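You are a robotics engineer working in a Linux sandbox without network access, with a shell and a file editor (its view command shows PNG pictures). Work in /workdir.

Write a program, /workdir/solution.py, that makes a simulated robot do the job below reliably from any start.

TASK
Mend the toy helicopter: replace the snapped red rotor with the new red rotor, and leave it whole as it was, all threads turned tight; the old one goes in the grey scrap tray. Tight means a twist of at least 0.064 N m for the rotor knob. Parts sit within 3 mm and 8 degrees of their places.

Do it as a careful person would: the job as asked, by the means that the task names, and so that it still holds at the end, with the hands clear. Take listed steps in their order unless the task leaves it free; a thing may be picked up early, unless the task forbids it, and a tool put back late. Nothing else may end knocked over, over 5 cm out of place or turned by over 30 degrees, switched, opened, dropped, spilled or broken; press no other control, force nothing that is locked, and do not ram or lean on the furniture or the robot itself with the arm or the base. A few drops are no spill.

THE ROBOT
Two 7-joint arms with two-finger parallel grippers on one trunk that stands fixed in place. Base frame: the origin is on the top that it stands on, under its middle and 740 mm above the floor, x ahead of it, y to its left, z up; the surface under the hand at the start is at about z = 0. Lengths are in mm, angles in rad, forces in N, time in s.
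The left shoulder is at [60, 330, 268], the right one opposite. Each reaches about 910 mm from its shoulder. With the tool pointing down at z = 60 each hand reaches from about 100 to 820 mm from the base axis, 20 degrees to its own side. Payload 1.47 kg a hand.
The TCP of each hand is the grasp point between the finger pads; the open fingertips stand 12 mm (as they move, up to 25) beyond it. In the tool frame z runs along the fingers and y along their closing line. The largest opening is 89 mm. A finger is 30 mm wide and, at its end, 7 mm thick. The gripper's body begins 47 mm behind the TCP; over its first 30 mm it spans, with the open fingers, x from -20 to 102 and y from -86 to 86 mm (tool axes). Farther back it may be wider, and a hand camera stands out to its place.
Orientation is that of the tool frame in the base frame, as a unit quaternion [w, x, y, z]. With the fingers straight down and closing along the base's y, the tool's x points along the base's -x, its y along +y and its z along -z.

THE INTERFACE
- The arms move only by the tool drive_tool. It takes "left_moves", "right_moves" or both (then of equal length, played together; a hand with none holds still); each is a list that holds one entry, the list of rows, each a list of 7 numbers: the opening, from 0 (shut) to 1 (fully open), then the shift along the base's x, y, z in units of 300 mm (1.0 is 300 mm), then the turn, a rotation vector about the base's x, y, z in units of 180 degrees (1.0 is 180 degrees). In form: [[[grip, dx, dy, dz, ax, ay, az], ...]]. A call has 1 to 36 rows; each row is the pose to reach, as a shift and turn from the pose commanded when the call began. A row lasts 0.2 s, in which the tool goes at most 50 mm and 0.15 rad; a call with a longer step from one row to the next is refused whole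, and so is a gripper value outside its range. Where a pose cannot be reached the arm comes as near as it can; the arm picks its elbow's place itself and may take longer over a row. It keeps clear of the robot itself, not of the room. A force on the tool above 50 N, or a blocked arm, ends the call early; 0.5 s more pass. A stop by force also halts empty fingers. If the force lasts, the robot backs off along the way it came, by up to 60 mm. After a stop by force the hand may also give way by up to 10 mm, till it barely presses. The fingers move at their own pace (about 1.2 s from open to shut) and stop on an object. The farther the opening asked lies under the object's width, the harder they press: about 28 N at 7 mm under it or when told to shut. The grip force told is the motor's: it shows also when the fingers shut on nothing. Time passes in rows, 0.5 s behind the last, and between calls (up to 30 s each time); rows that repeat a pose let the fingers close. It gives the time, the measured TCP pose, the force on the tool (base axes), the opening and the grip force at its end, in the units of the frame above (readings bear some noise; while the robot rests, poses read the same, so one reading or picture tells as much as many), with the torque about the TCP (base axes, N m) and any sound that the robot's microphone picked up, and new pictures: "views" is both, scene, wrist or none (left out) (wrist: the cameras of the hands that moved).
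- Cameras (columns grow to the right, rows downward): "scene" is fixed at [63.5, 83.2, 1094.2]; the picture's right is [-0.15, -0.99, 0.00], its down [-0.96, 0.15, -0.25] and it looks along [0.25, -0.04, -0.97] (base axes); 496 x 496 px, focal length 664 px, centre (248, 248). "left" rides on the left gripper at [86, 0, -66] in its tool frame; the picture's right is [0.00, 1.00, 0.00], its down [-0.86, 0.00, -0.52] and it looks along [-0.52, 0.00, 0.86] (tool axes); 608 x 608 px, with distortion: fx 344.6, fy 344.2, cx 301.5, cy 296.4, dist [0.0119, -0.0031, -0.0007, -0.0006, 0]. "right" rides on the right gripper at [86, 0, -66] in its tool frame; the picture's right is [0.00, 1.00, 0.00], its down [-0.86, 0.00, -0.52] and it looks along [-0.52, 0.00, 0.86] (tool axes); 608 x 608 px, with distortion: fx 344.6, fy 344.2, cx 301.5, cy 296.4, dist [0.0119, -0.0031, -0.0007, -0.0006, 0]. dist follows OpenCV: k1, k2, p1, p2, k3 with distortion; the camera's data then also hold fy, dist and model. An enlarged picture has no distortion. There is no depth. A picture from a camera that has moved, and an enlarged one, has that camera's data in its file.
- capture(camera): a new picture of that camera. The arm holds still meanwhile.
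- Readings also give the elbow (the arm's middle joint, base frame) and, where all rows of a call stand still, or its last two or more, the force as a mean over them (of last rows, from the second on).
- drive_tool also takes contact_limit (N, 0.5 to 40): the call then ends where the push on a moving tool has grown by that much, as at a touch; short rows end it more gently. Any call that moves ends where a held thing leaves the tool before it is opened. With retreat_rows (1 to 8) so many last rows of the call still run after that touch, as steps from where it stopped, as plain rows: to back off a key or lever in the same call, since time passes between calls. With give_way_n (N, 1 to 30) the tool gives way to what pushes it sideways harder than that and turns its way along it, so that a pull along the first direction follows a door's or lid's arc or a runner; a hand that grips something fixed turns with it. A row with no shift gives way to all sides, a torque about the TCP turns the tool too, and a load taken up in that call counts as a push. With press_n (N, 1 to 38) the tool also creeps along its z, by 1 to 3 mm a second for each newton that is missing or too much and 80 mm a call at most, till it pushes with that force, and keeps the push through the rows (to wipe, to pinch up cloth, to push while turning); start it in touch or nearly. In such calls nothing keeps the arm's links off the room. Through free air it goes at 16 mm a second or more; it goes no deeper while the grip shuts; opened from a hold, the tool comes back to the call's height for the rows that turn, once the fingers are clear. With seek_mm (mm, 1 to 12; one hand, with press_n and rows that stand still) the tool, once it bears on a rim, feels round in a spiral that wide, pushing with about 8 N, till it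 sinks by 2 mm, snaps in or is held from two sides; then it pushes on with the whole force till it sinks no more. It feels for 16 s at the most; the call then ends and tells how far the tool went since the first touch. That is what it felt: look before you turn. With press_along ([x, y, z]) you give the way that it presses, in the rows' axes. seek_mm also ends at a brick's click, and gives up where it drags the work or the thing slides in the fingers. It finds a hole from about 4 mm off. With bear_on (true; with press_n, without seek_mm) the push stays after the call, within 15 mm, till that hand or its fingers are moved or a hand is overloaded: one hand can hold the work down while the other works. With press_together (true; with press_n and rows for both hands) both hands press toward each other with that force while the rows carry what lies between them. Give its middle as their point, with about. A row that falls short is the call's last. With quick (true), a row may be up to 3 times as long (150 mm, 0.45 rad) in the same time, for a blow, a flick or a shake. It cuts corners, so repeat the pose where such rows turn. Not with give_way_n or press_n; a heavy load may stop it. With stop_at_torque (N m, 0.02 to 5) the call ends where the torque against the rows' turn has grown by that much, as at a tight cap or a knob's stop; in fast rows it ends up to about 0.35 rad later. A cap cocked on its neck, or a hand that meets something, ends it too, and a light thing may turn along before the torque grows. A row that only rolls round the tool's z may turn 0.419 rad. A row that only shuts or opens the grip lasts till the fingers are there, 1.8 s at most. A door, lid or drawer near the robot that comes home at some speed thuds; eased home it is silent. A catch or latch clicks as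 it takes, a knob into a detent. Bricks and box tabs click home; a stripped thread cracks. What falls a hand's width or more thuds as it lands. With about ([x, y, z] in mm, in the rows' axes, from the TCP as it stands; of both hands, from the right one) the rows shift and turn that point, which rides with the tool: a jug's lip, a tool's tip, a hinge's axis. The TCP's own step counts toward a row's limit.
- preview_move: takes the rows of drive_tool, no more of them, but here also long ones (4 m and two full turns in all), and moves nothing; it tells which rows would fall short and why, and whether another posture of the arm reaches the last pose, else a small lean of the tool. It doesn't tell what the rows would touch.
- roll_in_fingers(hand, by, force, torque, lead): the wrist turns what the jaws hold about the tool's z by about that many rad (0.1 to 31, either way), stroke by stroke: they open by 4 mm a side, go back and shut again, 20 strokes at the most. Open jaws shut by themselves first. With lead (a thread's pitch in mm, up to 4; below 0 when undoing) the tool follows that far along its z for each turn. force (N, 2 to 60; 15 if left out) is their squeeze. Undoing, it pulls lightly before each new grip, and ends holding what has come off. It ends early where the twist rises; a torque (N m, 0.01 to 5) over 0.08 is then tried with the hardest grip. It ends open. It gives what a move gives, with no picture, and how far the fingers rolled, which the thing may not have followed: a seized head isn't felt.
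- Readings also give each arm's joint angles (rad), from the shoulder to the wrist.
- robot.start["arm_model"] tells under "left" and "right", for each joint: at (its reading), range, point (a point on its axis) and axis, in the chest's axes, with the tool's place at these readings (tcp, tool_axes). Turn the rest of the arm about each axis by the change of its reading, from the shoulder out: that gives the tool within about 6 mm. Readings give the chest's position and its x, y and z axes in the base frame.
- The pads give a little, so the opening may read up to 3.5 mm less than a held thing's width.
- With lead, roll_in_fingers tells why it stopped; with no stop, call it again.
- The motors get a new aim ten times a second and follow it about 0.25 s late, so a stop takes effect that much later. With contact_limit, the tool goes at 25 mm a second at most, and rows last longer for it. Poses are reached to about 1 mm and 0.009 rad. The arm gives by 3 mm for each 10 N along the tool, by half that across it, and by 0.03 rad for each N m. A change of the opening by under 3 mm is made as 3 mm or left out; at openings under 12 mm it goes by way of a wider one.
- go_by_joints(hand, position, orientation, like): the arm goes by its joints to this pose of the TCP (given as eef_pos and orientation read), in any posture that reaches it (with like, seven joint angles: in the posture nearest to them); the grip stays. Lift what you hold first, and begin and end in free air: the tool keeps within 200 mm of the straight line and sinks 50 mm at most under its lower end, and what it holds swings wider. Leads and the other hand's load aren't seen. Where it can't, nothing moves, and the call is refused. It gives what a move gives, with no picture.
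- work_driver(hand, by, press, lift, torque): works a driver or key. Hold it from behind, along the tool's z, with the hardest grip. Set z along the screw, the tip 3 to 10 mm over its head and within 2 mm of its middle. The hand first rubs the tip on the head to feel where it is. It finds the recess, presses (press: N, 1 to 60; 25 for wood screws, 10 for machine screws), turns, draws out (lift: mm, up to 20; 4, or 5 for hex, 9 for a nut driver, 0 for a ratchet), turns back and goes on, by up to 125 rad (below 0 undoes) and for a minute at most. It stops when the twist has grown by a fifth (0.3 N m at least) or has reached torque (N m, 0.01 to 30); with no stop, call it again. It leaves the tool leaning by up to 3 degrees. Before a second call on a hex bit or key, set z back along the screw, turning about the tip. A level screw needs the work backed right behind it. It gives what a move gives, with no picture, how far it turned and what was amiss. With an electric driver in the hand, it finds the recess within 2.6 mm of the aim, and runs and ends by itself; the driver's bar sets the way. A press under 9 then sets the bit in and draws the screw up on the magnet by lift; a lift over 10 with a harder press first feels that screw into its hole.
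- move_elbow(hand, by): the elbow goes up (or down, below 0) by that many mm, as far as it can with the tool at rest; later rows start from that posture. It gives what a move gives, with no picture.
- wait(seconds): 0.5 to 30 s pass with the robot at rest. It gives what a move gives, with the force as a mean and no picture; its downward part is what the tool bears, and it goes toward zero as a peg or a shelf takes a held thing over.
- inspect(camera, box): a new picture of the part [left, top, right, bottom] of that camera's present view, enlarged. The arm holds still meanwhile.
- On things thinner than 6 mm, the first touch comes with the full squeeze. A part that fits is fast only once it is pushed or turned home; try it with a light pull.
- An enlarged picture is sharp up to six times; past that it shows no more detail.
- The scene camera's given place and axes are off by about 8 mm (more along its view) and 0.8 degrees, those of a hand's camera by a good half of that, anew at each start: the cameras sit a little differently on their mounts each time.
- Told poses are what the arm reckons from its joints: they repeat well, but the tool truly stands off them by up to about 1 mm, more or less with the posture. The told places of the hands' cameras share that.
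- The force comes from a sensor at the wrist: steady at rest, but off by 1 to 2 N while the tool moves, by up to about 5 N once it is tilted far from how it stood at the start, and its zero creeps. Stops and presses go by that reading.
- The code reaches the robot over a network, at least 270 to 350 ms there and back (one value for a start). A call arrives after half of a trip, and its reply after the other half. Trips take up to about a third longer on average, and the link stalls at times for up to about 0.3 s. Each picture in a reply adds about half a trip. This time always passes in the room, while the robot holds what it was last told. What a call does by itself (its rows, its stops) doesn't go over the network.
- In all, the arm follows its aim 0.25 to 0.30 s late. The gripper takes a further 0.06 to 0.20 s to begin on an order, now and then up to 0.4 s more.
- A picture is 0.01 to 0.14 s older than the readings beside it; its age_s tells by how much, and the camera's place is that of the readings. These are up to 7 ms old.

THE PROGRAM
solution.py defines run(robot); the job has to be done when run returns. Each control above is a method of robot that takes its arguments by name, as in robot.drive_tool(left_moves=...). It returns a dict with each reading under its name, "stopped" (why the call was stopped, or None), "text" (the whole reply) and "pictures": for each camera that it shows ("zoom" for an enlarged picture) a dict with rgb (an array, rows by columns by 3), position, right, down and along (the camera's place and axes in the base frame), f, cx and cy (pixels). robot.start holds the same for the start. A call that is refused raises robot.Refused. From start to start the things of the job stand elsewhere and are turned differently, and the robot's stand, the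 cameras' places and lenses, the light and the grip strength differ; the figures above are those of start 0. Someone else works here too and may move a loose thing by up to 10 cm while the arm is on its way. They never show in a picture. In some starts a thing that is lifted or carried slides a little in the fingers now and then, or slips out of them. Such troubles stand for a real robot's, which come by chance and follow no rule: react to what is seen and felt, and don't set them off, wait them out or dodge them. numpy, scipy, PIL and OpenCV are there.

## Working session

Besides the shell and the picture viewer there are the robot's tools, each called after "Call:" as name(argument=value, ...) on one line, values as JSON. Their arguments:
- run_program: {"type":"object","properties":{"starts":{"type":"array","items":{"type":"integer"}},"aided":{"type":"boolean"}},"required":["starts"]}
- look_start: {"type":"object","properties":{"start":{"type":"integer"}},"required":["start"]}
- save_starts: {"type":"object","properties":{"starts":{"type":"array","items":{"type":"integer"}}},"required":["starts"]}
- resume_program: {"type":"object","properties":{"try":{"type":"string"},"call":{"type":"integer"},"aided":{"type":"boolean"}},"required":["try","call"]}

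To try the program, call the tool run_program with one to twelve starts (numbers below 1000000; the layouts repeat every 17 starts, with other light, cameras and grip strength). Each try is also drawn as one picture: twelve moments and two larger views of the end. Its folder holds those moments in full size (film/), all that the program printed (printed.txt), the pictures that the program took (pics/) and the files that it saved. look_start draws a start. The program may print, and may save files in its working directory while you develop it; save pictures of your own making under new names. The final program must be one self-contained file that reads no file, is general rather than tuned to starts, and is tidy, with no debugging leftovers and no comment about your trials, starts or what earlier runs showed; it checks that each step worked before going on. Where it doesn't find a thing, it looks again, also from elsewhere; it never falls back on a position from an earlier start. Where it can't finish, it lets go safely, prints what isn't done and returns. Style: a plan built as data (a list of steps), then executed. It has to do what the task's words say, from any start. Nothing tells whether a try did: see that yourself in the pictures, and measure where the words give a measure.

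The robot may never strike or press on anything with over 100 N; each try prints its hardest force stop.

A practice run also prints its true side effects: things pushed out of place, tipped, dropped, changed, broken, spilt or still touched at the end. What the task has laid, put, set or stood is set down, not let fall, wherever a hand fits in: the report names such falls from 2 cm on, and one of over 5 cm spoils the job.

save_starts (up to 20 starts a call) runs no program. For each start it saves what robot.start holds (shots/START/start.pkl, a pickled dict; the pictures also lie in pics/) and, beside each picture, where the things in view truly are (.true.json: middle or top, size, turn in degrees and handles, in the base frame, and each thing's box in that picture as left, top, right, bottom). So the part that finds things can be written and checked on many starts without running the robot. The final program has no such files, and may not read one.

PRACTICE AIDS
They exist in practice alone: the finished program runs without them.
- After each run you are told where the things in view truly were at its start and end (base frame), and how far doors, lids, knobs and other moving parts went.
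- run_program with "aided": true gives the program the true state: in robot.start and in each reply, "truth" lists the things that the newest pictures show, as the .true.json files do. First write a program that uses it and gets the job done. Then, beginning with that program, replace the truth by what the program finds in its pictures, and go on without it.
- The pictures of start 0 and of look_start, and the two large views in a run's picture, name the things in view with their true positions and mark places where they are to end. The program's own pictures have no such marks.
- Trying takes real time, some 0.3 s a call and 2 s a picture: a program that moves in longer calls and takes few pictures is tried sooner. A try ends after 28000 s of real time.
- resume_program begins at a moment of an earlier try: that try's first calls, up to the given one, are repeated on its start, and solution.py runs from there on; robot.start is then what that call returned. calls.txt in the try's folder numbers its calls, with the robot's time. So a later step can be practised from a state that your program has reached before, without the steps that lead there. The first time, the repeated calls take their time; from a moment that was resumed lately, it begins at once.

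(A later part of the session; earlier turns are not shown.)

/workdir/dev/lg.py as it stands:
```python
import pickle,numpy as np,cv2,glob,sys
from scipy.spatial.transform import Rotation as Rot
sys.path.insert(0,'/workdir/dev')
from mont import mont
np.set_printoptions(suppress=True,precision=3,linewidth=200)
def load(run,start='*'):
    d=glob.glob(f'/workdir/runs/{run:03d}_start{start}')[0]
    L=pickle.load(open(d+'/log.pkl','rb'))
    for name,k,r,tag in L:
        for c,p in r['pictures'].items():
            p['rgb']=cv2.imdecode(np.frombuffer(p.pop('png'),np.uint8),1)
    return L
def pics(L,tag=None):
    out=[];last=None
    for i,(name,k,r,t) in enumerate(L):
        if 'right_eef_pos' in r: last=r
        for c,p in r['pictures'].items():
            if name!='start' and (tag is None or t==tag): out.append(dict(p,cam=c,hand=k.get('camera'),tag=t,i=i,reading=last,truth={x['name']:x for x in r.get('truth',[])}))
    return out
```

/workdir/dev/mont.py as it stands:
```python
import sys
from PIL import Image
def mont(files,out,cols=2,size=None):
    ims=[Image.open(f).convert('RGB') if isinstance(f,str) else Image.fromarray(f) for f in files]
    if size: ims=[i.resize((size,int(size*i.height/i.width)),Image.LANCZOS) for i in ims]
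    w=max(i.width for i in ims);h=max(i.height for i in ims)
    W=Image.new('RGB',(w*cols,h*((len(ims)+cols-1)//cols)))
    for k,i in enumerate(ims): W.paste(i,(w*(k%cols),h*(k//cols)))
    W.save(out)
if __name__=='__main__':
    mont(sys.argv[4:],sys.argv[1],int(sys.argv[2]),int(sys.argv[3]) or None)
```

View /tmp/a.png

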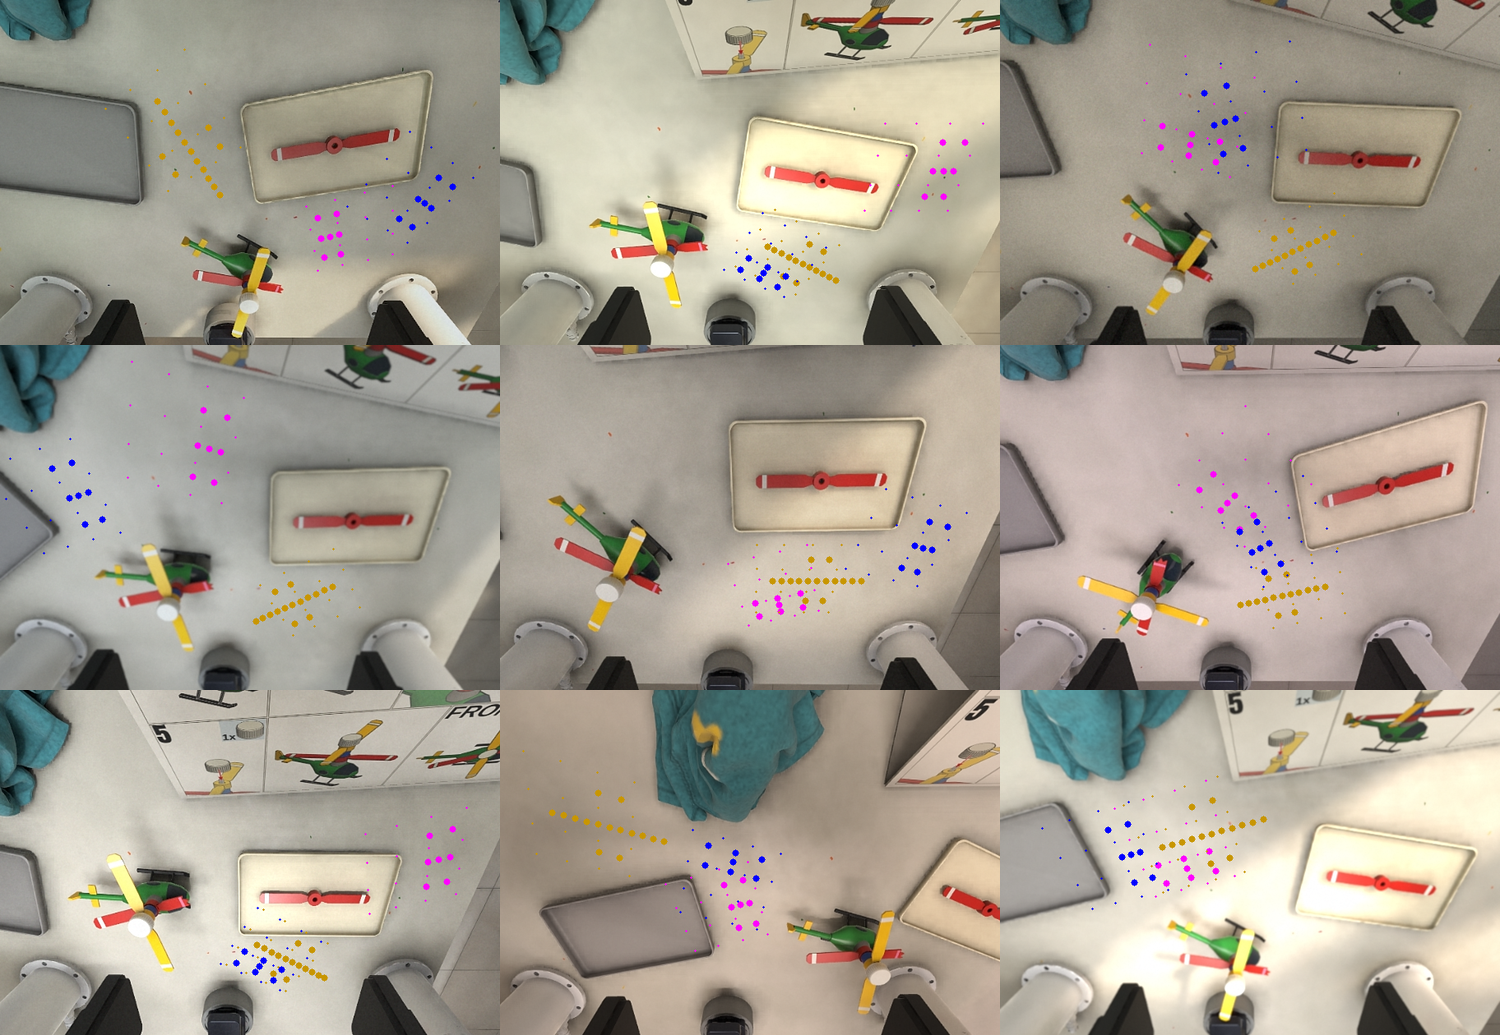

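Call:
run_program(starts=[0,7,9,16], aided=true)

```text
start 0: the program ran to its end; ended at 308 s after 169 calls; force stops 0; side effects: heli knob is still touched; picture: runs/015_start0/film.png
truly, at the start (base frame, mm): toy helicopter middle [178.0, -7.0, 61.0], turned -122.0 degrees; new red rotor middle [351.0, -154.0, 11.0], turned -81.0 degrees; yellow rotor middle [159.0, -38.0, 103.0], turned -14.0 degrees; rotor knob middle [159.0, -38.0, 119.0], turned -122.0 degrees; snapped red rotor middle [162.0, -23.0, 73.0], turned -102.0 degrees; heli tray left top [347.0, 234.0, 4.0], turned -98.0 degrees; teal painting t-shirt middle [563.0, 170.0, 37.0], its own corners (two of the hem, then the upper outer ends) [[483.0, 171.0, 2.0], [557.0, 182.0, 1.0], [612.0, 77.0, 1.0], [509.0, 253.0, 1.0]], the middle of its top edge [647.0, 157.0, 5.0], 19% lying open; grey scrap tray middle [347.0, 234.0, 10.0], turned -98.0 degrees; helicopter leaflet middle [614.0, -196.0, 133.0], turned -95.0 degrees; cream spares tray middle [351.0, -154.0, 7.0], turned -81.0 degrees
truly, at the end (base frame, mm): toy helicopter middle [189.0, -3.0, 61.0], turned -118.0 degrees; new red rotor middle [351.0, -154.0, 11.0], turned -81.0 degrees; rotor spacer middle [171.0, -36.0, 88.0], turned -118.0 degrees; yellow rotor middle [171.0, -36.0, 103.0], turned -10.0 degrees; rotor knob middle [200.0, -180.0, 166.0], turned -176.0 degrees; snapped red rotor middle [173.0, -20.0, 73.0], turned -98.0 degrees; heli tray left top [347.0, 234.0, 4.0], turned -98.0 degrees; cream spares tray middle [351.0, -154.0, 7.0], turned -81.0 degrees; teal painting t-shirt middle [563.0, 170.0, 37.0], its own corners (two of the hem, then the upper outer ends) [[483.0, 171.0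, 2.0], [557.0, 182.0, 1.0], [612.0, 77.0, 1.0], [509.0, 253.0, 1.0]], the middle of its top edge [647.0, 157.0, 5.0], 19% lying open; grey scrap tray middle [347.0, 234.0, 10.0], turned -98.0 degrees; helicopter leaflet middle [614.0, -196.0, 133.0], turned -95.0 degrees
r [189, -3, 61] y-118 t0; new [351, -154, 11] y-81 t0; yellow [171, -36, 103] y-10 t0; knob [172, -36, 155] y98 t0; snapped [173, -20, 73] y-98 t0; spacer [171, -36, 88] y-118 t0;
== lay the knob aside call 143 t 256.6
      142 free_spot ([340.0, 40.0, 0.0], 0.26) 
      142 free_spot ([200.0, -180.0, 0.0], 4.97) 
      147 steady_push -0.20 
      157 touch_down None z 30.1 F [-0.2, 0.1, -0.2] Tz 0.02 w 27.3
   truth: helicopter [189, -3, 61] y-118 t0; new [351, -154, 11] y-81 t0; yellow [171, -36, 103] y-10 t0; knob [200, -180, 9] y-176 t0; snapped [173, -20, 73] y-98 t0; spacer [171, -36, 88] y-118 t0;
lay the knob aside: nothing bears the knob
== lay the knob aside call 160 t 292.0
      159 free_spot ([340.0, 40.0, 0.0], 0.26) 
      159 free_spot ([200.0, -180.0, 0.0], 4.97) 
   truth: helicopter [189, -3, 61] y-118 t0; new [351, -154, 11] y-81 t0; yellow [171, -36, 103] y-10 t0; knob [200, -180, 166] y-176 t0; snapped [173, -20, 73] y-98 t0; spacer [171, -36, 88] y-118 t0;
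lay the knob aside: the right hand falls short of [ 200. -180.  175.]
== lay the knob aside call 163 t 296.7
      162 free_spot ([340.0, 40.0, 0.0], 0.26) 
      162 free_spot ([200.0, -180.0, 0.0], 4.97) 
   truth: helicopter [189, -3, 61] y-118 t0; new [351, -154, 11] y-81 t0; yellow [171, -36, 103] y-10 t0; knob [200, -180, 166] y-176 t0; snapped [173, -20, 73] y-98 t0; spacer [171, -36, 88] y-118 t0;
lay the knob aside: the right hand falls short of [ 200. -180.  175.]
== lay the knob aside call 166 t 301.4
      165 free_spot ([340.0, 40.0, 0.0], 0.26) 
      165 free_spot ([200.0, -180.0, 0.0], 4.97) 
   truth: helicopter [189, -3, 61] y-118 t0; new [351, -154, 11] y-81 t0; yellow [171, -36, 103] y-10 t0; knob [200, -180, 166] y-176 t0; snapped [173, -20, 73] y-98 t0; spacer [171, -36, 88] y-118 t0;
lay the knob aside: the right hand falls short of [ 200. -180.  175.]
      168 free_spot ([340.0, 40.0, 0.0], 0.26) 
      168 free_spot ([200.0, -180.0, 0.0], 4.97) 
let go: the right hand falls short of [ 200. -180.  175.]
Not done: lay the knob aside; lay the yellow rotor aside; lay the spacer aside; change to the hand that reaches the scrap tray; calibrate that hand's camera; put the snapped rotor in the scrap tray; change to the right hand; mount the new rotor; turn the new rotor true; mount the spacer; mount the yellow rotor; start the knob on its thread; screw the knob down; tighten the knob; stand the helicopter as it stood; turn both rotors true; move the hand clear.

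start 7: the program ran to its end; ended at 858 s after 505 calls; force stops 0; side effects: none; picture: runs/015_start7/film.png
truly, at the start (base frame, mm): toy helicopter middle [204.0, -175.0, 61.0], turned -107.0 degrees; new red rotor middle [236.0, -415.0, 11.0], turned -112.0 degrees; rotor spacer middle [194.0, -210.0, 88.0], turned -107.0 degrees; yellow rotor middle [194.0, -210.0, 103.0], turned 1.0 degrees; rotor knob middle [194.0, -210.0, 119.0], turned -107.0 degrees; snapped red rotor middle [193.0, -195.0, 73.0], turned -87.0 degrees; heli tray left top [199.0, 146.0, 4.0], turned -78.0 degrees; helicopter leaflet middle [503.0, -425.0, 133.0], turned -90.0 degrees; cream spares tray middle [236.0, -415.0, 7.0], turned -112.0 degrees; teal painting t-shirt middle [463.0, -30.0, 37.0], its own corners (two of the hem, then the upper outer ends) [[383.0, -29.0, 2.0], [457.0, -18.0, 1.0], [512.0, -123.0, 1.0], [409.0, 53.0, 1.0]], the middle of its top edge [547.0, -43.0, 5.0], 19% lying open; grey scrap tray middle [199.0, 146.0, 10.0], turned -78.0 degrees
truly, at the end (base frame, mm): toy helicopter middle [229.0, -177.0, 61.0], turned -107.0 degrees; new red rotor middle [218.0, -213.0, 73.0], turned 92.0 degrees; rotor spacer middle [219.0, -213.0, 88.0], turned -113.0 degrees; yellow rotor middle [219.0, -213.0, 103.0], turned -2.0 degrees; rotor knob middle [219.0, -213.0, 119.0], turned 102.0 degrees; snapped red rotor middle [199.0, 163.0, 11.0], turned -77.0 degrees; heli tray left top [199.0, 146.0, 4.0], turned -78.0 degrees; helicopter leaflet middle [503.0, -425.0, 133.0], turned -90.0 degrees; cream spares tray middle [236.0, -415.0, 7.0], turned -112.0 degrees; teal painting t-shirt middle [463.0, -30.0, 37.0], its own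 corners (two of the hem, then the upper outer ends) [[383.0, -29.0, 2.0], [457.0, -18.0, 1.0], [512.0, -123.0, 1.0], [409.0, 53.0, 1.0]], the middle of its top edge [547.0, -43.0, 5.0], 19% lying open
0; new [216, -212, 73] y94 t0; spacer [216, -212, 88] y-112 t0; yellow [216, -212, 103] y-1 t0; knob [217, -212, 119] y118 t0; snapped [199, 163, 11] y-77 t0;
== tighten the knob call 456 t 794.0
      457 fit ([216.8, -212.5, 110.5], 0.45) guess [212.1, -213.1, 111.1]
      462 turn_knob True z 134.7 F [-2.1, -2.7, 13.9] Tz 0.07 w 28.1
      464 turn_knob True z 134.6 F [-2.1, -2.7, 13.9] Tz 0.08 w 28.1
      466 turn_knob True z 134.4 F [-1.6, -2.5, 13.2] Tz 0.10 w 27.7
      468 turn_knob True z 134.3 F [-0.8, 0.0, 12.9] Tz 0.11 w 27.7
      470 turn_knob True z 133.4 F [-0.3, 0.1, 11.8] Tz 0.05 w 27.7
      472 turn_knob True z 133.0 F [0.3, 0.0, 10.0] Tz 0.05 w 27.1
      474 turn_knob True z 133.0 F [0.7, -3.0, 9.9] Tz 0.07 w 27.1
      476 turn_knob True z 133.2 F [2.7, -0.1, 9.0] Tz 0.03 w 27.1
      478 turn_knob True z 133.1 F [-1.6, -2.8, 10.6] Tz 0.09 w 27.1
      480 turn_knob True z 133.1 F [-0.6, -1.3, 10.4] Tz 0.13 w 27.1
   truth: helicopter [237, -180, 61] y-121 t0; new [217, -212, 73] y78 t0; spacer [218, -212, 88] y-127 t0; yellow [218, -212, 103] y-16 t0; knob [218, -212, 119] y88 t0; snapped [199, 163, 11] y-77 t0;
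== stand the helicopter as it stood call 483 t 829.9
      485 fit ([217.8, -212.4, 110.5], 0.36) guess [216.8, -212.5, 110.5]
      486 read_yaws None nose 238.4 new rotor 257.2 yellow rotor 343.4
      488 fit ([217.8, -212.7, 110.3], 0.43) guess [217.8, -212.4, 110.5]
      494 turn_knob True z 138.2 F [0.6, -1.2, 1.9] Tz -0.05 w 28.1
      499 fit ([218.6, -213.0, 110.3], 0.33) guess [217.8, -212.7, 110.3]
      500 read_yaws None nose 252.6 new rotor 92.1 yellow rotor 177.3
   truth: helicopter [229, -177, 61] y-107 t0; new [218, -213, 73] y92 t0; spacer [219, -213, 88] y-113 t0; yellow [219, -213, 103] y-2 t0; knob [219, -213, 119] y102 t0; snapped [199, 163, 11] y-77 t0;
== turn both rotors true call 501 t 851.0
      502 fit ([218.7, -213.0, 110.3], 0.32) guess [218.6, -213.0, 110.3]
      503 read_yaws None nose 252.6 new rotor 92.1 yellow rotor 177.4
   truth: helicopter [229, -177, 61] y-107 t0; new [218, -213, 73] y92 t0; spacer [219, -213, 88] y-113 t0; yellow [219, -213, 103] y-2 t0; knob [219, -213, 119] y102 t0; snapped [199, 163, 11] y-77 t0;
== move the hand clear call 504 t 853.5
   truth: helicopter [229, -177, 61] y-107 t0; new [218, -213, 73] y92 t0; spacer [219, -213, 88] y-113 t0; yellow [219, -213, 103] y-2 t0; knob [219, -213, 119] y102 t0; snapped [199, 163, 11] y-77 t0;
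The helicopter is mended.

start 9: the program ran to its end; ended at 891 s after 520 calls; force stops 0; side effects: none; picture: runs/015_start9/film.png
truly, at the start (base frame, mm): toy helicopter middle [236.0, 198.0, 61.0], turned -103.0 degrees; new red rotor middle [351.0, -71.0, 11.0], turned -80.0 degrees; yellow rotor middle [228.0, 162.0, 103.0], turned 5.0 degrees; rotor knob middle [227.0, 162.0, 119.0], turned -103.0 degrees; snapped red rotor middle [225.0, 178.0, 73.0], turned -83.0 degrees; heli tray left top [334.0, 443.0, 4.0], turned -74.0 degrees; cream spares tray middle [351.0, -71.0, 7.0], turned -80.0 degrees; helicopter leaflet middle [619.0, -69.0, 133.0], turned -87.0 degrees; grey scrap tray middle [334.0, 443.0, 10.0], turned -74.0 degrees; teal painting t-shirt middle [563.0, 270.0, 37.0], its own corners (two of the hem, then the upper outer ends) [[483.0, 271.0, 2.0], [557.0, 282.0, 1.0], [612.0, 177.0, 1.0], [509.0, 353.0, 1.0]], the middle of its top edge [648.0, 257.0, 5.0], 19% lying open
truly, at the end (base frame, mm): toy helicopter middle [246.0, 213.0, 61.0], turned -101.0 degrees; new red rotor middle [239.0, 176.0, 73.0], turned -79.0 degrees; rotor spacer middle [240.0, 177.0, 88.0], turned -91.0 degrees; yellow rotor middle [239.0, 176.0, 103.0], turned -173.0 degrees; rotor knob middle [239.0, 176.0, 119.0], turned 126.0 degrees; snapped red rotor middle [340.0, 430.0, 11.0], turned 106.0 degrees; heli tray left top [334.0, 443.0, 4.0], turned -74.0 degrees; grey scrap tray middle [334.0, 443.0, 10.0], turned -74.0 degrees; teal painting t-shirt middle [563.0, 270.0, 37.0], its own corners (two of the hem, then the upper outer ends) [[483.0, 271.0, 2.0], [557.0, 282.0, 1.0], [612.0, 177.0, 1.0], [509.0,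 353.0, 1.0]], the middle of its top edge [648.0, 257.0, 5.0], 19% lying open; cream spares tray middle [351.0, -71.0, 7.0], turned -80.0 degrees; helicopter leaflet middle [619.0, -69.0, 133.0], turned -87.0 degrees
.0, 113.6], 0.43) guess [233.9, 170.6, 114.7]
      458 turn_knob False z 141.1 F [0.4, -0.8, 0.4] Tz -0.01 w 27.7
      462 fit ([235.2, 174.2, 113.3], 0.43) guess [234.9, 171.0, 113.6]
      467 turn_knob True z 140.5 F [-0.1, 1.1, 7.1] Tz -0.01 w 27.7
      471 fit ([236.4, 173.9, 112.9], 0.42) guess [235.2, 174.2, 113.3]
      476 turn_knob True z 139.8 F [0.1, 0.9, 6.9] Tz 0.00 w 27.7
      480 fit ([237.1, 174.0, 112.3], 0.42) guess [236.4, 173.9, 112.9]
      485 turn_knob True z 139.7 F [0.3, 1.3, 8.5] Tz 0.00 w 27.7
      489 fit ([238.2, 173.7, 111.1], 0.43) guess [237.1, 174.0, 112.3]
      494 turn_knob False z 138.4 F [0.2, -0.9, 0.5] Tz -0.02 w 27.7
   truth: helicopter [245, 212, 61] y-100 t0; new [238, 175, 73] y-78 t0; yellow [238, 175, 103] y-172 t0; knob [238, 176, 119] y142 t0; snapped [340, 430, 11] y106 t0; spacer [239, 176, 88] y-90 t0;
== tighten the knob call 497 t 859.8
      498 fit ([238.8, 176.2, 111.1], 0.41) guess [238.2, 173.7, 111.1]
      503 turn_knob True z 138.8 F [-1.5, -4.2, 14.8] Tz 0.04 w 27.7
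      505 turn_knob True z 138.8 F [-1.4, -3.0, 14.2] Tz 0.08 w 27.7
      507 turn_knob True z 138.7 F [-1.2, -2.8, 14.0] Tz 0.09 w 27.7
      509 turn_knob True z 138.7 F [-1.2, -2.9, 14.1] Tz 0.11 w 27.7
   truth: helicopter [246, 213, 61] y-101 t0; new [239, 176, 73] y-79 t0; yellow [239, 176, 103] y-173 t0; knob [239, 176, 119] y126 t0; snapped [340, 430, 11] y106 t0; spacer [240, 177, 88] y-91 t0;
== stand the helicopter as it stood call 512 t 879.0
      514 fit ([239.8, 176.7, 111.1], 0.26) guess [238.8, 176.2, 111.1]
      515 read_yaws None nose 258.0 new rotor 279.9 yellow rotor 5.4
   truth: helicopter [246, 213, 61] y-101 t0; new [239, 176, 73] y-79 t0; yellow [239, 176, 103] y-173 t0; knob [239, 176, 119] y126 t0; snapped [340, 430, 11] y106 t0; spacer [240, 177, 88] y-91 t0;
== turn both rotors true call 516 t 882.2
      517 fit ([239.6, 176.6, 111.1], 0.28) guess [239.8, 176.7, 111.1]
      518 read_yaws None nose 258.0 new rotor 100.0 yellow rotor 5.3
   truth: helicopter [246, 213, 61] y-101 t0; new [239, 176, 73] y-79 t0; yellow [239, 176, 103] y-173 t0; knob [239, 176, 119] y126 t0; snapped [340, 430, 11] y106 t0; spacer [240, 177, 88] y-91 t0;
== move the hand clear call 519 t 884.6
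   truth: helicopter [246, 213, 61] y-101 t0; new [239, 176, 73] y-79 t0; yellow [239, 176, 103] y-173 t0; knob [239, 176, 119] y126 t0; snapped [340, 430, 11] y106 t0; spacer [240, 177, 88] y-91 t0;
The helicopter is mended.

start 16: the program ran to its end; ended at 866 s after 486 calls; force stops 0; side effects: none; picture: runs/015_start16/film.png
truly, at the start (base frame, mm): toy helicopter middle [340.0, 154.0, 61.0], turned -62.0 degrees; new red rotor middle [384.0, -108.0, 11.0], turned -73.0 degrees; rotor spacer middle [357.0, 121.0, 88.0], turned -62.0 degrees; yellow rotor middle [357.0, 121.0, 103.0], turned 46.0 degrees; rotor knob middle [357.0, 121.0, 119.0], turned -62.0 degrees; snapped red rotor middle [345.0, 131.0, 73.0], turned -42.0 degrees; heli tray left top [338.0, 392.0, 4.0], turned -108.0 degrees; helicopter leaflet middle [620.0, -117.0, 133.0], turned -94.0 degrees; grey scrap tray middle [338.0, 392.0, 10.0], turned -108.0 degrees; teal painting t-shirt middle [563.0, 271.0, 37.0], its own corners (two of the hem, then the upper outer ends) [[483.0, 272.0, 2.0], [557.0, 282.0, 1.0], [612.0, 177.0, 1.0], [509.0, 354.0, 1.0]], the middle of its top edge [647.0, 257.0, 5.0], 19% lying open; cream spares tray middle [384.0, -108.0, 7.0], turned -73.0 degrees
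truly, at the end (base frame, mm): toy helicopter middle [340.0, 145.0, 61.0], turned -57.0 degrees; new red rotor middle [360.0, 113.0, 73.0], turned 146.0 degrees; rotor spacer middle [360.0, 114.0, 88.0], turned -58.0 degrees; yellow rotor middle [359.0, 114.0, 103.0], turned 50.0 degrees; rotor knob middle [360.0, 114.0, 119.0], turned 161.0 degrees; snapped red rotor middle [335.0, 378.0, 11.0], turned 72.0 degrees; heli tray left top [338.0, 392.0, 4.0], turned -108.0 degrees; grey scrap tray middle [338.0, 392.0, 10.0], turned -108.0 degrees; cream spares tray middle [384.0, -108.0, 7.0], turned -73.0 degrees; teal painting t-shirt middle [563.0, 271.0, 37.0], its own corners (two of the hem, then the upper outer ends) [[483.0, 272.0, 2.0], [557.0, 282.0, 1.0], [612.0, 177.0, 1.0], [509.0, 354.0, 1.0]], the middle of its top edge [647.0, 257.0, 5.0], 19% lying open; helicopter leaflet middle [620.0, -117.0, 133.0], turned -94.0 degrees
22 turn_knob True z 140.5 F [-0.5, -1.7, 9.0] Tz 0.03 w 28.1
      426 fit ([358.6, 112.3, 112.8], 0.43) guess [359.4, 112.5, 113.4]
      431 turn_knob False z 140.5 F [0.7, -1.4, 2.1] Tz 0.01 w 28.1
      435 fit ([359.5, 112.6, 112.8], 0.42) guess [358.6, 112.3, 112.8]
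      440 turn_knob True z 139.4 F [-0.3, -1.1, 8.5] Tz 0.03 w 27.6
      444 fit ([359.3, 112.5, 111.9], 0.44) guess [359.5, 112.6, 112.8]
      449 turn_knob True z 138.3 F [-0.9, -1.8, 9.1] Tz 0.03 w 27.6
      453 fit ([359.1, 112.7, 111.4], 0.43) guess [359.3, 112.5, 111.9]
      458 turn_knob False z 138.8 F [-0.1, -1.4, 0.7] Tz 0.01 w 28.1
   truth: helicopter [339, 145, 61] y-55 t0; new [360, 113, 73] y148 t0; spacer [360, 114, 88] y-56 t0; yellow [359, 114, 103] y52 t0; knob [360, 114, 119] y179 t0; snapped [335, 378, 11] y72 t0;
== tighten the knob call 461 t 831.2
      462 fit ([359.6, 113.3, 111.4], 0.42) guess [359.1, 112.7, 111.4]
      467 turn_knob True z 138.8 F [-3.1, -4.1, 17.1] Tz 0.06 w 27.6
      469 turn_knob True z 138.7 F [-0.5, -1.2, 13.7] Tz 0.09 w 27.6
      471 turn_knob True z 138.6 F [-0.4, -1.7, 14.0] Tz 0.11 w 27.6
      473 turn_knob True z 138.5 F [-0.1, -1.8, 14.3] Tz 0.12 w 27.6
      475 turn_knob True z 138.3 F [0.3, -0.6, 13.4] Tz 0.13 w 27.6
   truth: helicopter [340, 145, 61] y-57 t0; new [360, 113, 73] y146 t0; spacer [360, 114, 88] y-58 t0; yellow [359, 114, 103] y50 t0; knob [360, 114, 119] y161 t0; snapped [335, 378, 11] y72 t0;
== stand the helicopter as it stood call 478 t 853.9
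      480 fit ([359.9, 113.2, 111.4], 0.33) guess [359.6, 113.3, 111.4]
      481 read_yaws None nose 301.6 new rotor 145.4 yellow rotor 49.0
   truth: helicopter [340, 145, 61] y-57 t0; new [360, 113, 73] y146 t0; spacer [360, 114, 88] y-58 t0; yellow [359, 114, 103] y50 t0; knob [360, 114, 119] y161 t0; snapped [335, 378, 11] y72 t0;
== turn both rotors true call 482 t 856.7
      483 fit ([359.8, 113.2, 111.4], 0.35) guess [359.9, 113.2, 111.4]
      484 read_yaws None nose 301.6 new rotor 145.9 yellow rotor 49.0
   truth: helicopter [340, 145, 61] y-57 t0; new [360, 113, 73] y146 t0; spacer [360, 114, 88] y-58 t0; yellow [359, 114, 103] y50 t0; knob [360, 114, 119] y161 t0; snapped [335, 378, 11] y72 t0;
== move the hand clear call 485 t 859.3
   truth: helicopter [340, 145, 61] y-57 t0; new [360, 113, 73] y146 t0; spacer [360, 114, 88] y-58 t0; yellow [359, 114, 103] y50 t0; knob [360, 114, 119] y161 t0; snapped [335, 378, 11] y72 t0;
The helicopter is mended.
```

```bash
cd /workdir/dev; python - <<'E'
from lg import *
L=load(15,0)
for i in range(143,162):
    n,k,r,t=L[i]
    print(i,n,len(k.get('right_moves',[[]])[0]),np.round(np.array(k['right_moves'][0][-1][1:4])*300,1) if 'right_moves' in k else '',r.get('right_eef_pos'),r.get('right_joint angles'),r.get('right_elbow'),[l for l in r['text'].split('\n') if not l.startswith(('left','right','chest','time'))])
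print(L[0][2]['arm_model']['right']['range'])
E
grep -v '^   truth' /workdir/runs/015_start7/printed.txt | cut -c1-150 | head -230
```

```text
143 drive_tool 36 [  29.2 -140.3    0. ] [200.0, -176.0, 174.6] [0.679, -0.991, 0.141, 2.925, 0.131, 1.208, 1.89] [-113.1, -460.1, 472.0] []
144 drive_tool 1 [-0.4 -3.6  0. ] [200.1, -179.4, 174.6] [0.641, -1.011, 0.168, 2.93, 0.155, 1.22, 1.988] [-121.9, -454.9, 467.0] []
145 drive_tool 3 [   0.     0.  -117.7] [200.0, -179.9, 57.1] [0.667, -0.67, 0.257, 3.154, 0.257, 0.658, 1.974] [-60.0, -408.0, 529.2] []
146 drive_tool 1 [  0.   0. -20.] [200.3, -180.0, 37.2] [0.595, -0.546, 0.391, 3.159, 0.396, 0.531, 1.897] [-43.1, -376.0, 543.9] []
147 wait 0  [200.1, -180.1, 37.0] [0.597, -0.546, 0.389, 3.161, 0.394, 0.529, 1.897] [-43.1, -376.0, 543.9] []
148 drive_tool 3 [ 0.   0.  -5.5] [199.8, -179.9, 31.9] [0.597, -0.508, 0.393, 3.163, 0.4, 0.49, 1.895] [-34.1, -370.0, 547.9] []
149 drive_tool 3 [ 0.   0.  -1.5] [200.1, -179.9, 30.0] [0.597, -0.492, 0.394, 3.163, 0.403, 0.475, 1.895] [-30.8, -367.1, 549.0] []
150 drive_tool 3 [ 0.   0.  -1.5] [200.1, -179.8, 30.1] [0.595, -0.492, 0.394, 3.163, 0.403, 0.475, 1.895] [-30.8, -367.1, 549.0] []
151 drive_tool 3 [ 0.   0.  -1.5] [200.1, -179.8, 30.1] [0.595, -0.492, 0.394, 3.163, 0.403, 0.475, 1.895] [-30.8, -367.1, 549.0] []
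152 drive_tool 3 [ 0.   0.  -1.5] [200.1, -179.8, 30.1] [0.595, -0.492, 0.394, 3.163, 0.403, 0.475, 1.895] [-30.8, -367.1, 549.0] []
153 drive_tool 3 [ 0.   0.  -1.5] [200.1, -179.8, 30.1] [0.595, -0.492, 0.394, 3.163, 0.403, 0.475, 1.895] [-30.8, -367.1, 549.0] []
154 drive_tool 3 [ 0.   0.  -1.5] [200.1, -179.8, 30.1] [0.595, -0.492, 0.394, 3.163, 0.403, 0.475, 1.895] [-30.8, -367.1, 549.0] []
155 drive_tool 3 [ 0.   0.  -1.5] [200.1, -179.8, 30.1] [0.595, -0.492, 0.394, 3.163, 0.403, 0.475, 1.895] [-30.8, -367.1, 549.0] []
156 drive_tool 3 [ 0.   0.  -1.5] [200.1, -179.8, 30.1] [0.595, -0.492, 0.394, 3.163, 0.403, 0.475, 1.895] [-30.8, -367.1, 549.0] []
157 drive_tool 3 [ 0.   0.  -1.5] [200.1, -179.8, 30.1] [0.595, -0.492, 0.394, 3.163, 0.403, 0.475, 1.895] [-30.8, -367.1, 549.0] []
158 drive_tool 3 [ 0.   0.  11.9] [200.3, -179.1, 41.8] [0.595, -0.574, 0.389, 3.156, 0.393, 0.562, 1.899] [-49.1, -380.0, 540.0] []
159 drive_tool 10 [  0.    0.  144.9] [199.9, -179.9, 187.4] [0.497, -1.049, 0.288, 2.894, 0.257, 1.288, 1.881] [-147.9, -426.1, 457.9] []
160 drive_tool 1 [-0.  -0.2  0. ] [199.8, -179.8, 186.9] [0.499, -1.047, 0.288, 2.894, 0.257, 1.286, 1.881] [-147.9, -426.1, 457.9] []
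161 drive_tool 3 [ 0.   0.  11.9] [200.3, -180.5, 198.4] [0.49, -1.052, 0.278, 2.864, 0.246, 1.321, 1.878] [-148.9, -424.9, 457.0] []
[[-3.05433, 3.05433], [-2.02458, 2.05949], [-3.05433, 3.05433], [-0.05236, 3.15905], [-3.05433, 3.05433], [-1.65806, 3.10669], [-3.05433, 3.05433]]
== find the helicopter, the new rotor and the scrap tray call 1 t 0
      7 find_shape ([190.7, -213.4, 96.0], 0.03, 0.61) 
      7 read_yaws None nose 250.6 snapped rotor 272.9 yellow rotor 1.5
      9 find_shape ([257.5, -369.0, 2.0], 4.27, 0.28) 
      11 find_shape ([153.6, -216.0, 2.0], 1.67, 0.30) 
      13 find_shape ([234.1, -419.0, 2.0], 4.35, 0.81) 
      15 find_shape ([203.1, 149.0, 0.0], 1.77, 0.46) 
== calibrate the camera call 17 t 33.1
      19 find_shape ([202.4, -214.1, 96.0], 0.04, 0.43) 
      22 find_shape ([190.4, -213.2, 96.0], 0.02, 0.60) 
      22 read_yaws None nose 250.7 snapped rotor 273.4 yellow rotor 1.3
      25 fit ([199.5, -209.2, 117.4], 0.36) guess [190.4, -213.2, 111.0]
      25 solve_mount ([0.0, -3.1, 5.1, 0.0, -0.0, -0.0], [199.6, -209.1, 126.0], 0.06) 
      28 fit ([191.0, -204.4, 110.4], 0.38) guess [199.6, -209.1, 111.0]
      28 solve_mount ([-3.5, 0.6, 6.8, -0.0, -0.0, -0.0], [193.7, -209.2, 126.0], 0.19) 
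      32 fit ([194.9, -210.0, 111.0], 0.42) guess [193.7, -209.2, 111.0]
      32 solve_mount ([-5.0, 1.5, 7.1, 0.0, 0.0, 0.0], [194.0, -209.9, 126.0], 0.18) 
      36 fit ([194.3, -209.6, 111.6], 0.44) guess [194.0, -209.9, 111.0]
      36 solve_mount ([-4.8, 1.4, 7.2, 0.0, 0.0, 0.0], [194.1, -209.8, 126.0], 0.30) 
== note how the rotors stand call 37 t 69.9
      39 fit ([194.1, -209.9, 111.0], 0.31) guess [194.1, -209.8, 111.0]
      40 read_yaws None nose 252.6 snapped rotor 273.2 yellow rotor 180.0
== loosen the knob call 41 t 75.1
      43 fit ([193.9, -210.0, 110.7], 0.44) guess [194.1, -209.9, 111.0]
      49 turn_knob True z 135.9 F [-1.9, 1.4, 12.6] Tz -0.02 w 28.1
== unscrew the knob call 52 t 94.0
      53 fit ([194.1, -210.3, 111.5], 0.44) guess [193.9, -210.0, 110.7]
      58 turn_knob True z 139.3 F [-2.6, -2.6, 12.9] Tz -0.02 w 27.7
      61 steady_push 0.20 
      63 fit ([195.6, -209.4, 112.0], 0.45) guess [194.1, -210.3, 111.5]
      68 turn_knob True z 139.2 F [-1.4, -0.5, 11.9] Tz 0.00 w 27.7
      71 steady_push 0.30 
      73 fit ([196.6, -208.9, 112.5], 0.45) guess [195.6, -209.4, 112.0]
      78 turn_knob True z 139.5 F [-1.2, -2.3, 10.9] Tz -0.02 w 27.7
      81 steady_push 0.30 
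      83 fit ([197.2, -208.7, 113.5], 0.44) guess [196.6, -208.9, 112.5]
      88 turn_knob True z 140.6 F [-1.6, -2.8, 12.4] Tz -0.02 w 28.1
      91 steady_push 0.30 
      93 fit ([198.7, -209.0, 114.2], 0.44) guess [197.2, -208.7, 113.5]
      98 turn_knob True z 141.0 F [-1.2, -2.5, 9.3] Tz 0.01 w 27.7
      101 steady_push 0.20 
      103 fit ([200.2, -208.9, 114.9], 0.45) guess [198.7, -209.0, 114.2]
      108 turn_knob True z 142.5 F [-0.4, -1.1, 9.0] Tz -0.02 w 27.7
      111 steady_push 0.10 
      113 fit ([201.1, -208.5, 115.7], 0.44) guess [200.2, -208.9, 114.9]
      118 turn_knob True z 143.5 F [-0.8, -2.9, 10.3] Tz -0.02 w 27.7
      121 steady_push -1.30 
      124 steady_push 0.20 
      126 fit ([202.6, -207.8, 116.2], 0.44) guess [201.1, -208.5, 115.7]
      131 turn_knob True z 144.2 F [0.3, -0.5, 8.6] Tz -0.02 w 27.7
      134 steady_push -1.10 
      137 steady_push 0.10 
      139 fit ([203.7, -207.9, 117.3], 0.45) guess [202.6, -207.8, 116.2]
      144 turn_knob True z 144.6 F [-1.2, -2.3, 10.0] Tz -0.01 w 28.1
      147 steady_push 0.00 
      149 fit ([204.9, -207.1, 96.0], 0.37) guess [203.7, -207.9, 96.0]
== lay the knob aside call 151 t 266.2
      150 free_spot ([360.0, 150.0, 0.0], 1.31) 
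      150 free_spot ([280.0, -30.0, 0.0], 1.57) 
      154 steady_push 0.00 
      160 touch_down 27.30 z 27.4 F [0.1, -0.3, 0.3] Tz -0.01 w 28.1
      164 fit ([280.8, -31.3, -0.6], 0.29) guess [280.0, -30.0, 0.0]
== lay the yellow rotor aside call 166 t 288.6
      168 fit ([205.3, -207.3, 96.0], 0.44) guess [203.7, -207.9, 96.0]
      169 read_yaws None nose 267.4 snapped rotor 287.3 yellow rotor 12.7
      171 fit ([205.5, -207.9, 96.0], 0.44) guess [205.3, -207.3, 96.0]
      174 close_on None z 123.3 F [0.1, -0.4, 0.4] Tz -0.01 w 21.1
      175 free_spot ([360.0, 150.0, 0.0], 1.31) 
      179 steady_push 0.10 
      186 touch_down 26.40 z 26.4 F [0.1, -0.5, 0.1] Tz 0.00 w 21.1
      190 fit ([361.3, 149.1, -1.3], 0.50) guess [360.0, 150.0, 0.0]
== lay the spacer aside call 192 t 329.1
      194 fit ([204.5, -208.0, 80.0], 0.37) guess [205.5, -207.9, 80.0]
      195 read_yaws None nose 267.1 snapped rotor 287.3
      197 fit ([204.9, -208.6, 80.0], 0.41) guess [204.5, -208.0, 80.0]
      200 close_on None z 107.0 F [0.1, -0.6, -0.1] Tz -0.01 w 17.2
      201 free_spot ([190.0, -40.0, 0.0], 1.83) 
      205 steady_push -0.10 
      211 touch_down 26.70 z 26.5 F [0.3, -0.6, 0.2] Tz -0.01 w 17.2
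      215 fit ([191.3, -40.7, -0.4], 0.50) guess [190.0, -40.0, 0.0]
== change to the hand that reaches the scrap tray call 217 t 369.8
== calibrate that hand's camera call 217 t 369.8
== put the snapped rotor in the scrap tray call 217 t 369.8
      219 fit ([204.5, -208.6, 66.0], 0.40) guess [204.9, -208.6, 66.0]
      220 read_yaws None nose 267.0 snapped rotor 286.4
      223 fit ([204.4, -209.0, 66.0], 0.37) guess [204.5, -208.6, 66.0]
      226 close_on None z 92.9 F [0.4, -0.7, -0.1] Tz -0.01 w 20.8
      230 find_shape ([202.8, 146.7, 0.0], 1.77, 0.55) 
      235 steady_push -0.20 
      242 touch_down 30.60 z 31.3 F [0.3, -0.9, -0.1] Tz -0.01 w 20.8
      247 find_shape ([202.6, 146.8, 0.0], 1.77, 0.71) 
      249 find_shape ([202.5, 148.5, 2.0], 4.93, 0.95) 
== change to the right hand call 250 t 429.6
== mount the new rotor call 250 t 429.6
      252 fit ([236.0, -414.6, 3.1], 0.45) guess [234.1, -419.0, 2.0]
      256 close_on None z 31.9 F [0.2, -0.8, -0.2] Tz -0.02 w 21.4
      260 fit ([204.4, -209.3, 58.0], 0.21) guess [204.4, -209.0, 58.0]
      261 fit ([180.8, -216.4, 142.3], 0.37) guess [180.1, -216.8, 142.9]
      262 hold_over_mast [0.7, 0.4, -27.8] helicopter [206, -172, 61] y-92 t0; new [205, -210, 132] y113 t1; spacer [190, -40, 8] y-2 t0; yellow [360,
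      263 steady_push -0.50 
      267 steady_push -0.60 
      271 touch_down 93.90 z 93.9 F [0.6, -0.9, 1.2] Tz -0.02 w 21.4
      274 fit ([204.2, -209.2, 66.0], 0.41) guess [204.4, -209.3, 66.0]
== turn the new rotor true call 275 t 476.7
      277 fit ([204.0, -209.6, 66.0], 0.41) guess [204.2, -209.2, 66.0]
      278 read_yaws None nose 267.5 new rotor 112.6
      287 fit ([203.9, -209.7, 66.0], 0.44) guess [204.0, -209.6, 66.0]
      288 read_yaws None nose 267.3 new rotor 109.4
== mount the spacer call 289 t 503.3
      291 fit ([191.1, -40.8, -0.1], 0.50) guess [191.2, -40.4, 0.0]
      295 close_on None z 27.0 F [0.6, -0.8, -0.3] Tz -0.02 w 17.2
      299 fit ([204.2, -210.1, 66.0], 0.40) guess [203.9, -209.7, 66.0]
      300 fit ([197.4, -186.8, 141.9], 0.48) guess [197.1, -185.6, 142.3]
      301 hold_over_mast [0.3, -1.2, -27.6] helicopter [206, -172, 61] y-92 t0; new [204, -209, 73] y110 t0; spacer [204, -209, 134] y-92 t0; yellow [
      302 steady_push -0.40 
      306 steady_push -0.30 
      311 touch_down 106.80 z 106.8 F [0.5, -0.9, 0.1] Tz -0.01 w 17.2
      314 fit ([204.7, -209.5, 80.0], 0.48) guess [204.2, -210.1, 80.0]
== mount the yellow rotor call 315 t 545.3
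      318 fit ([362.1, 149.1, -0.1], 0.46) guess [361.5, 150.0, 0.0]
      322 close_on None z 27.8 F [0.4, -1.3, -0.3] Tz -0.01 w 21.1
      326 fit ([204.7, -209.6, 80.0], 0.44) guess [204.7, -209.5, 80.0]
      327 fit ([199.0, -186.4, 141.3], 0.42) guess [198.5, -185.5, 142.4]
      328 hold_over_mast [0.5, -0.9, -28.3] helicopter [206, -172, 61] y-92 t0; new [204, -209, 73] y110 t0; spacer [205, -209, 88] y-92 t0; yellow [2
      329 steady_push -0.50 
      333 steady_push -0.50 
      338 touch_down 123.70 z 123.7 F [0.1, -1.2, 0.0] Tz -0.01 w 21.1
      341 fit ([204.9, -209.2, 96.0], 0.47) guess [204.7, -209.6, 96.0]
== start the knob on its thread call 342 t 586.9
      345 fit ([281.3, -31.2, 0.0], 0.29) guess [280.8, -30.9, 0.0]
      349 close_on None z 27.1 F [0.6, -1.3, 0.0] Tz -0.01 w 28.1
      353 fit ([204.5, -208.5, 96.0], 0.45) guess [204.9, -209.2, 96.0]
      354 fit ([200.7, -233.5, 142.9], 0.42) guess [200.2, -233.9, 142.9]
      355 hold_over_mast [0.5, 0.4, -27.2] helicopter [206, -172, 61] y-92 t0; new [204, -209, 73] y110 t0; spacer [205, -209, 88] y-92 t0; yellow [20
      356 steady_push -0.10 
      361 touch_down 143.70 z 143.7 F [0.5, -1.1, 0.0] Tz -0.02 w 28.1
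== screw the knob down call 366 t 626.5
      367 fit ([204.1, -209.7, 115.7], 0.44) guess [204.5, -208.5, 116.7]
      372 turn_knob True z 142.4 F [1.8, -0.7, 5.8] Tz 0.01 w 27.7
      376 fit ([204.2, -210.1, 115.3], 0.43) guess [204.1, -209.7, 115.7]
      381 turn_knob False z 142.8 F [0.2, -1.7, 0.5] Tz -0.01 w 27.1
      385 fit ([205.0, -209.4, 115.1], 0.44) guess [204.2, -210.1, 115.3]
      390 turn_knob True z 142.0 F [1.7, -1.5, 7.5] Tz 0.00 w 27.7
      394 fit ([205.8, -210.4, 114.1], 0.43) guess [205.0, -209.4, 115.1]
      399 turn_knob False z 141.3 F [-0.1, -1.6, -0.2] Tz -0.01 w 27.7
      403 fit ([207.9, -209.0, 113.9], 0.44) guess [205.8, -210.4, 114.1]
      408 turn_knob False z 141.5 F [0.2, -1.5, 0.1] Tz 0.00 w 28.1
      412 fit ([208.5, -207.9, 113.9], 0.43) guess [207.9, -209.0, 113.9]
      417 turn_knob True z 140.5 F [1.8, -0.3, 5.6] Tz 0.01 w 28.1
      421 fit ([209.3, -209.4, 113.2], 0.43) guess [208.5, -207.9, 113.9]
      426 turn_knob True z 140.5 F [2.4, -2.1, 7.5] Tz 0.01 w 27.7
      430 fit ([210.5, -210.6, 112.2], 0.43) guess [209.3, -209.4, 113.2]
      435 turn_knob True z 139.4 F [1.9, -3.3, 9.6] Tz 0.01 w 27.7
      439 fit ([211.6, -211.6, 112.0], 0.42) guess [210.5, -210.6, 112.2]
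      444 turn_knob True z 138.1 F [0.7, -1.0, 7.9] Tz 0.01 w 27.1
      448 fit ([212.1, -213.1, 111.1], 0.42) guess [211.6, -211.6, 112.0]
      453 turn_knob False z 137.2 F [0.4, -1.4, -0.7] Tz -0.01 w 27.7
== tighten the knob call 456 t 794.0
      457 fit ([216.8, -212.5, 110.5], 0.45) guess [212.1, -213.1, 111.1]
      462 turn_knob True z 134.7 F [-2.1, -2.7, 13.9] Tz 0.07 w 28.1
      464 turn_knob True z 134.6 F [-2.1, -2.7, 13.9] Tz 0.08 w 28.1
      466 turn_knob True z 134.4 F [-1.6, -2.5, 13.2] Tz 0.10 w 27.7
      468 turn_knob True z 134.3 F [-0.8, 0.0, 12.9] Tz 0.11 w 27.7
      470 turn_knob True z 133.4 F [-0.3, 0.1, 11.8] Tz 0.05 w 27.7
      472 turn_knob True z 133.0 F [0.3, 0.0, 10.0] Tz 0.05 w 27.1
      474 turn_knob True z 133.0 F [0.7, -3.0, 9.9] Tz 0.07 w 27.1
      476 turn_knob True z 133.2 F [2.7, -0.1, 9.0] Tz 0.03 w 27.1
      478 turn_knob True z 133.1 F [-1.6, -2.8, 10.6] Tz 0.09 w 27.1
      480 turn_knob True z 133.1 F [-0.6, -1.3, 10.4] Tz 0.13 w 27.1
== stand the helicopter as it stood call 483 t 829.9
      485 fit ([217.8, -212.4, 110.5], 0.36) guess [216.8, -212.5, 110.5]
      486 read_yaws None nose 238.4 new rotor 257.2 yellow rotor 343.4
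      488 fit ([217.8, -212.7, 110.3], 0.43) guess [217.8, -212.4, 110.5]
      494 turn_knob True z 138.2 F [0.6, -1.2, 1.9] Tz -0.05 w 28.1
      499 fit ([218.6, -213.0, 110.3], 0.33) guess [217.8, -212.7, 110.3]
      500 read_yaws None nose 252.6 new rotor 92.1 yellow rotor 177.3
== turn both rotors true call 501 t 851.0
      502 fit ([218.7, -213.0, 110.3], 0.32) guess [218.6, -213.0, 110.3]
      503 read_yaws None nose 252.6 new rotor 92.1 yellow rotor 177.4
== move the hand clear call 504 t 853.5
The helicopter is mended.
```

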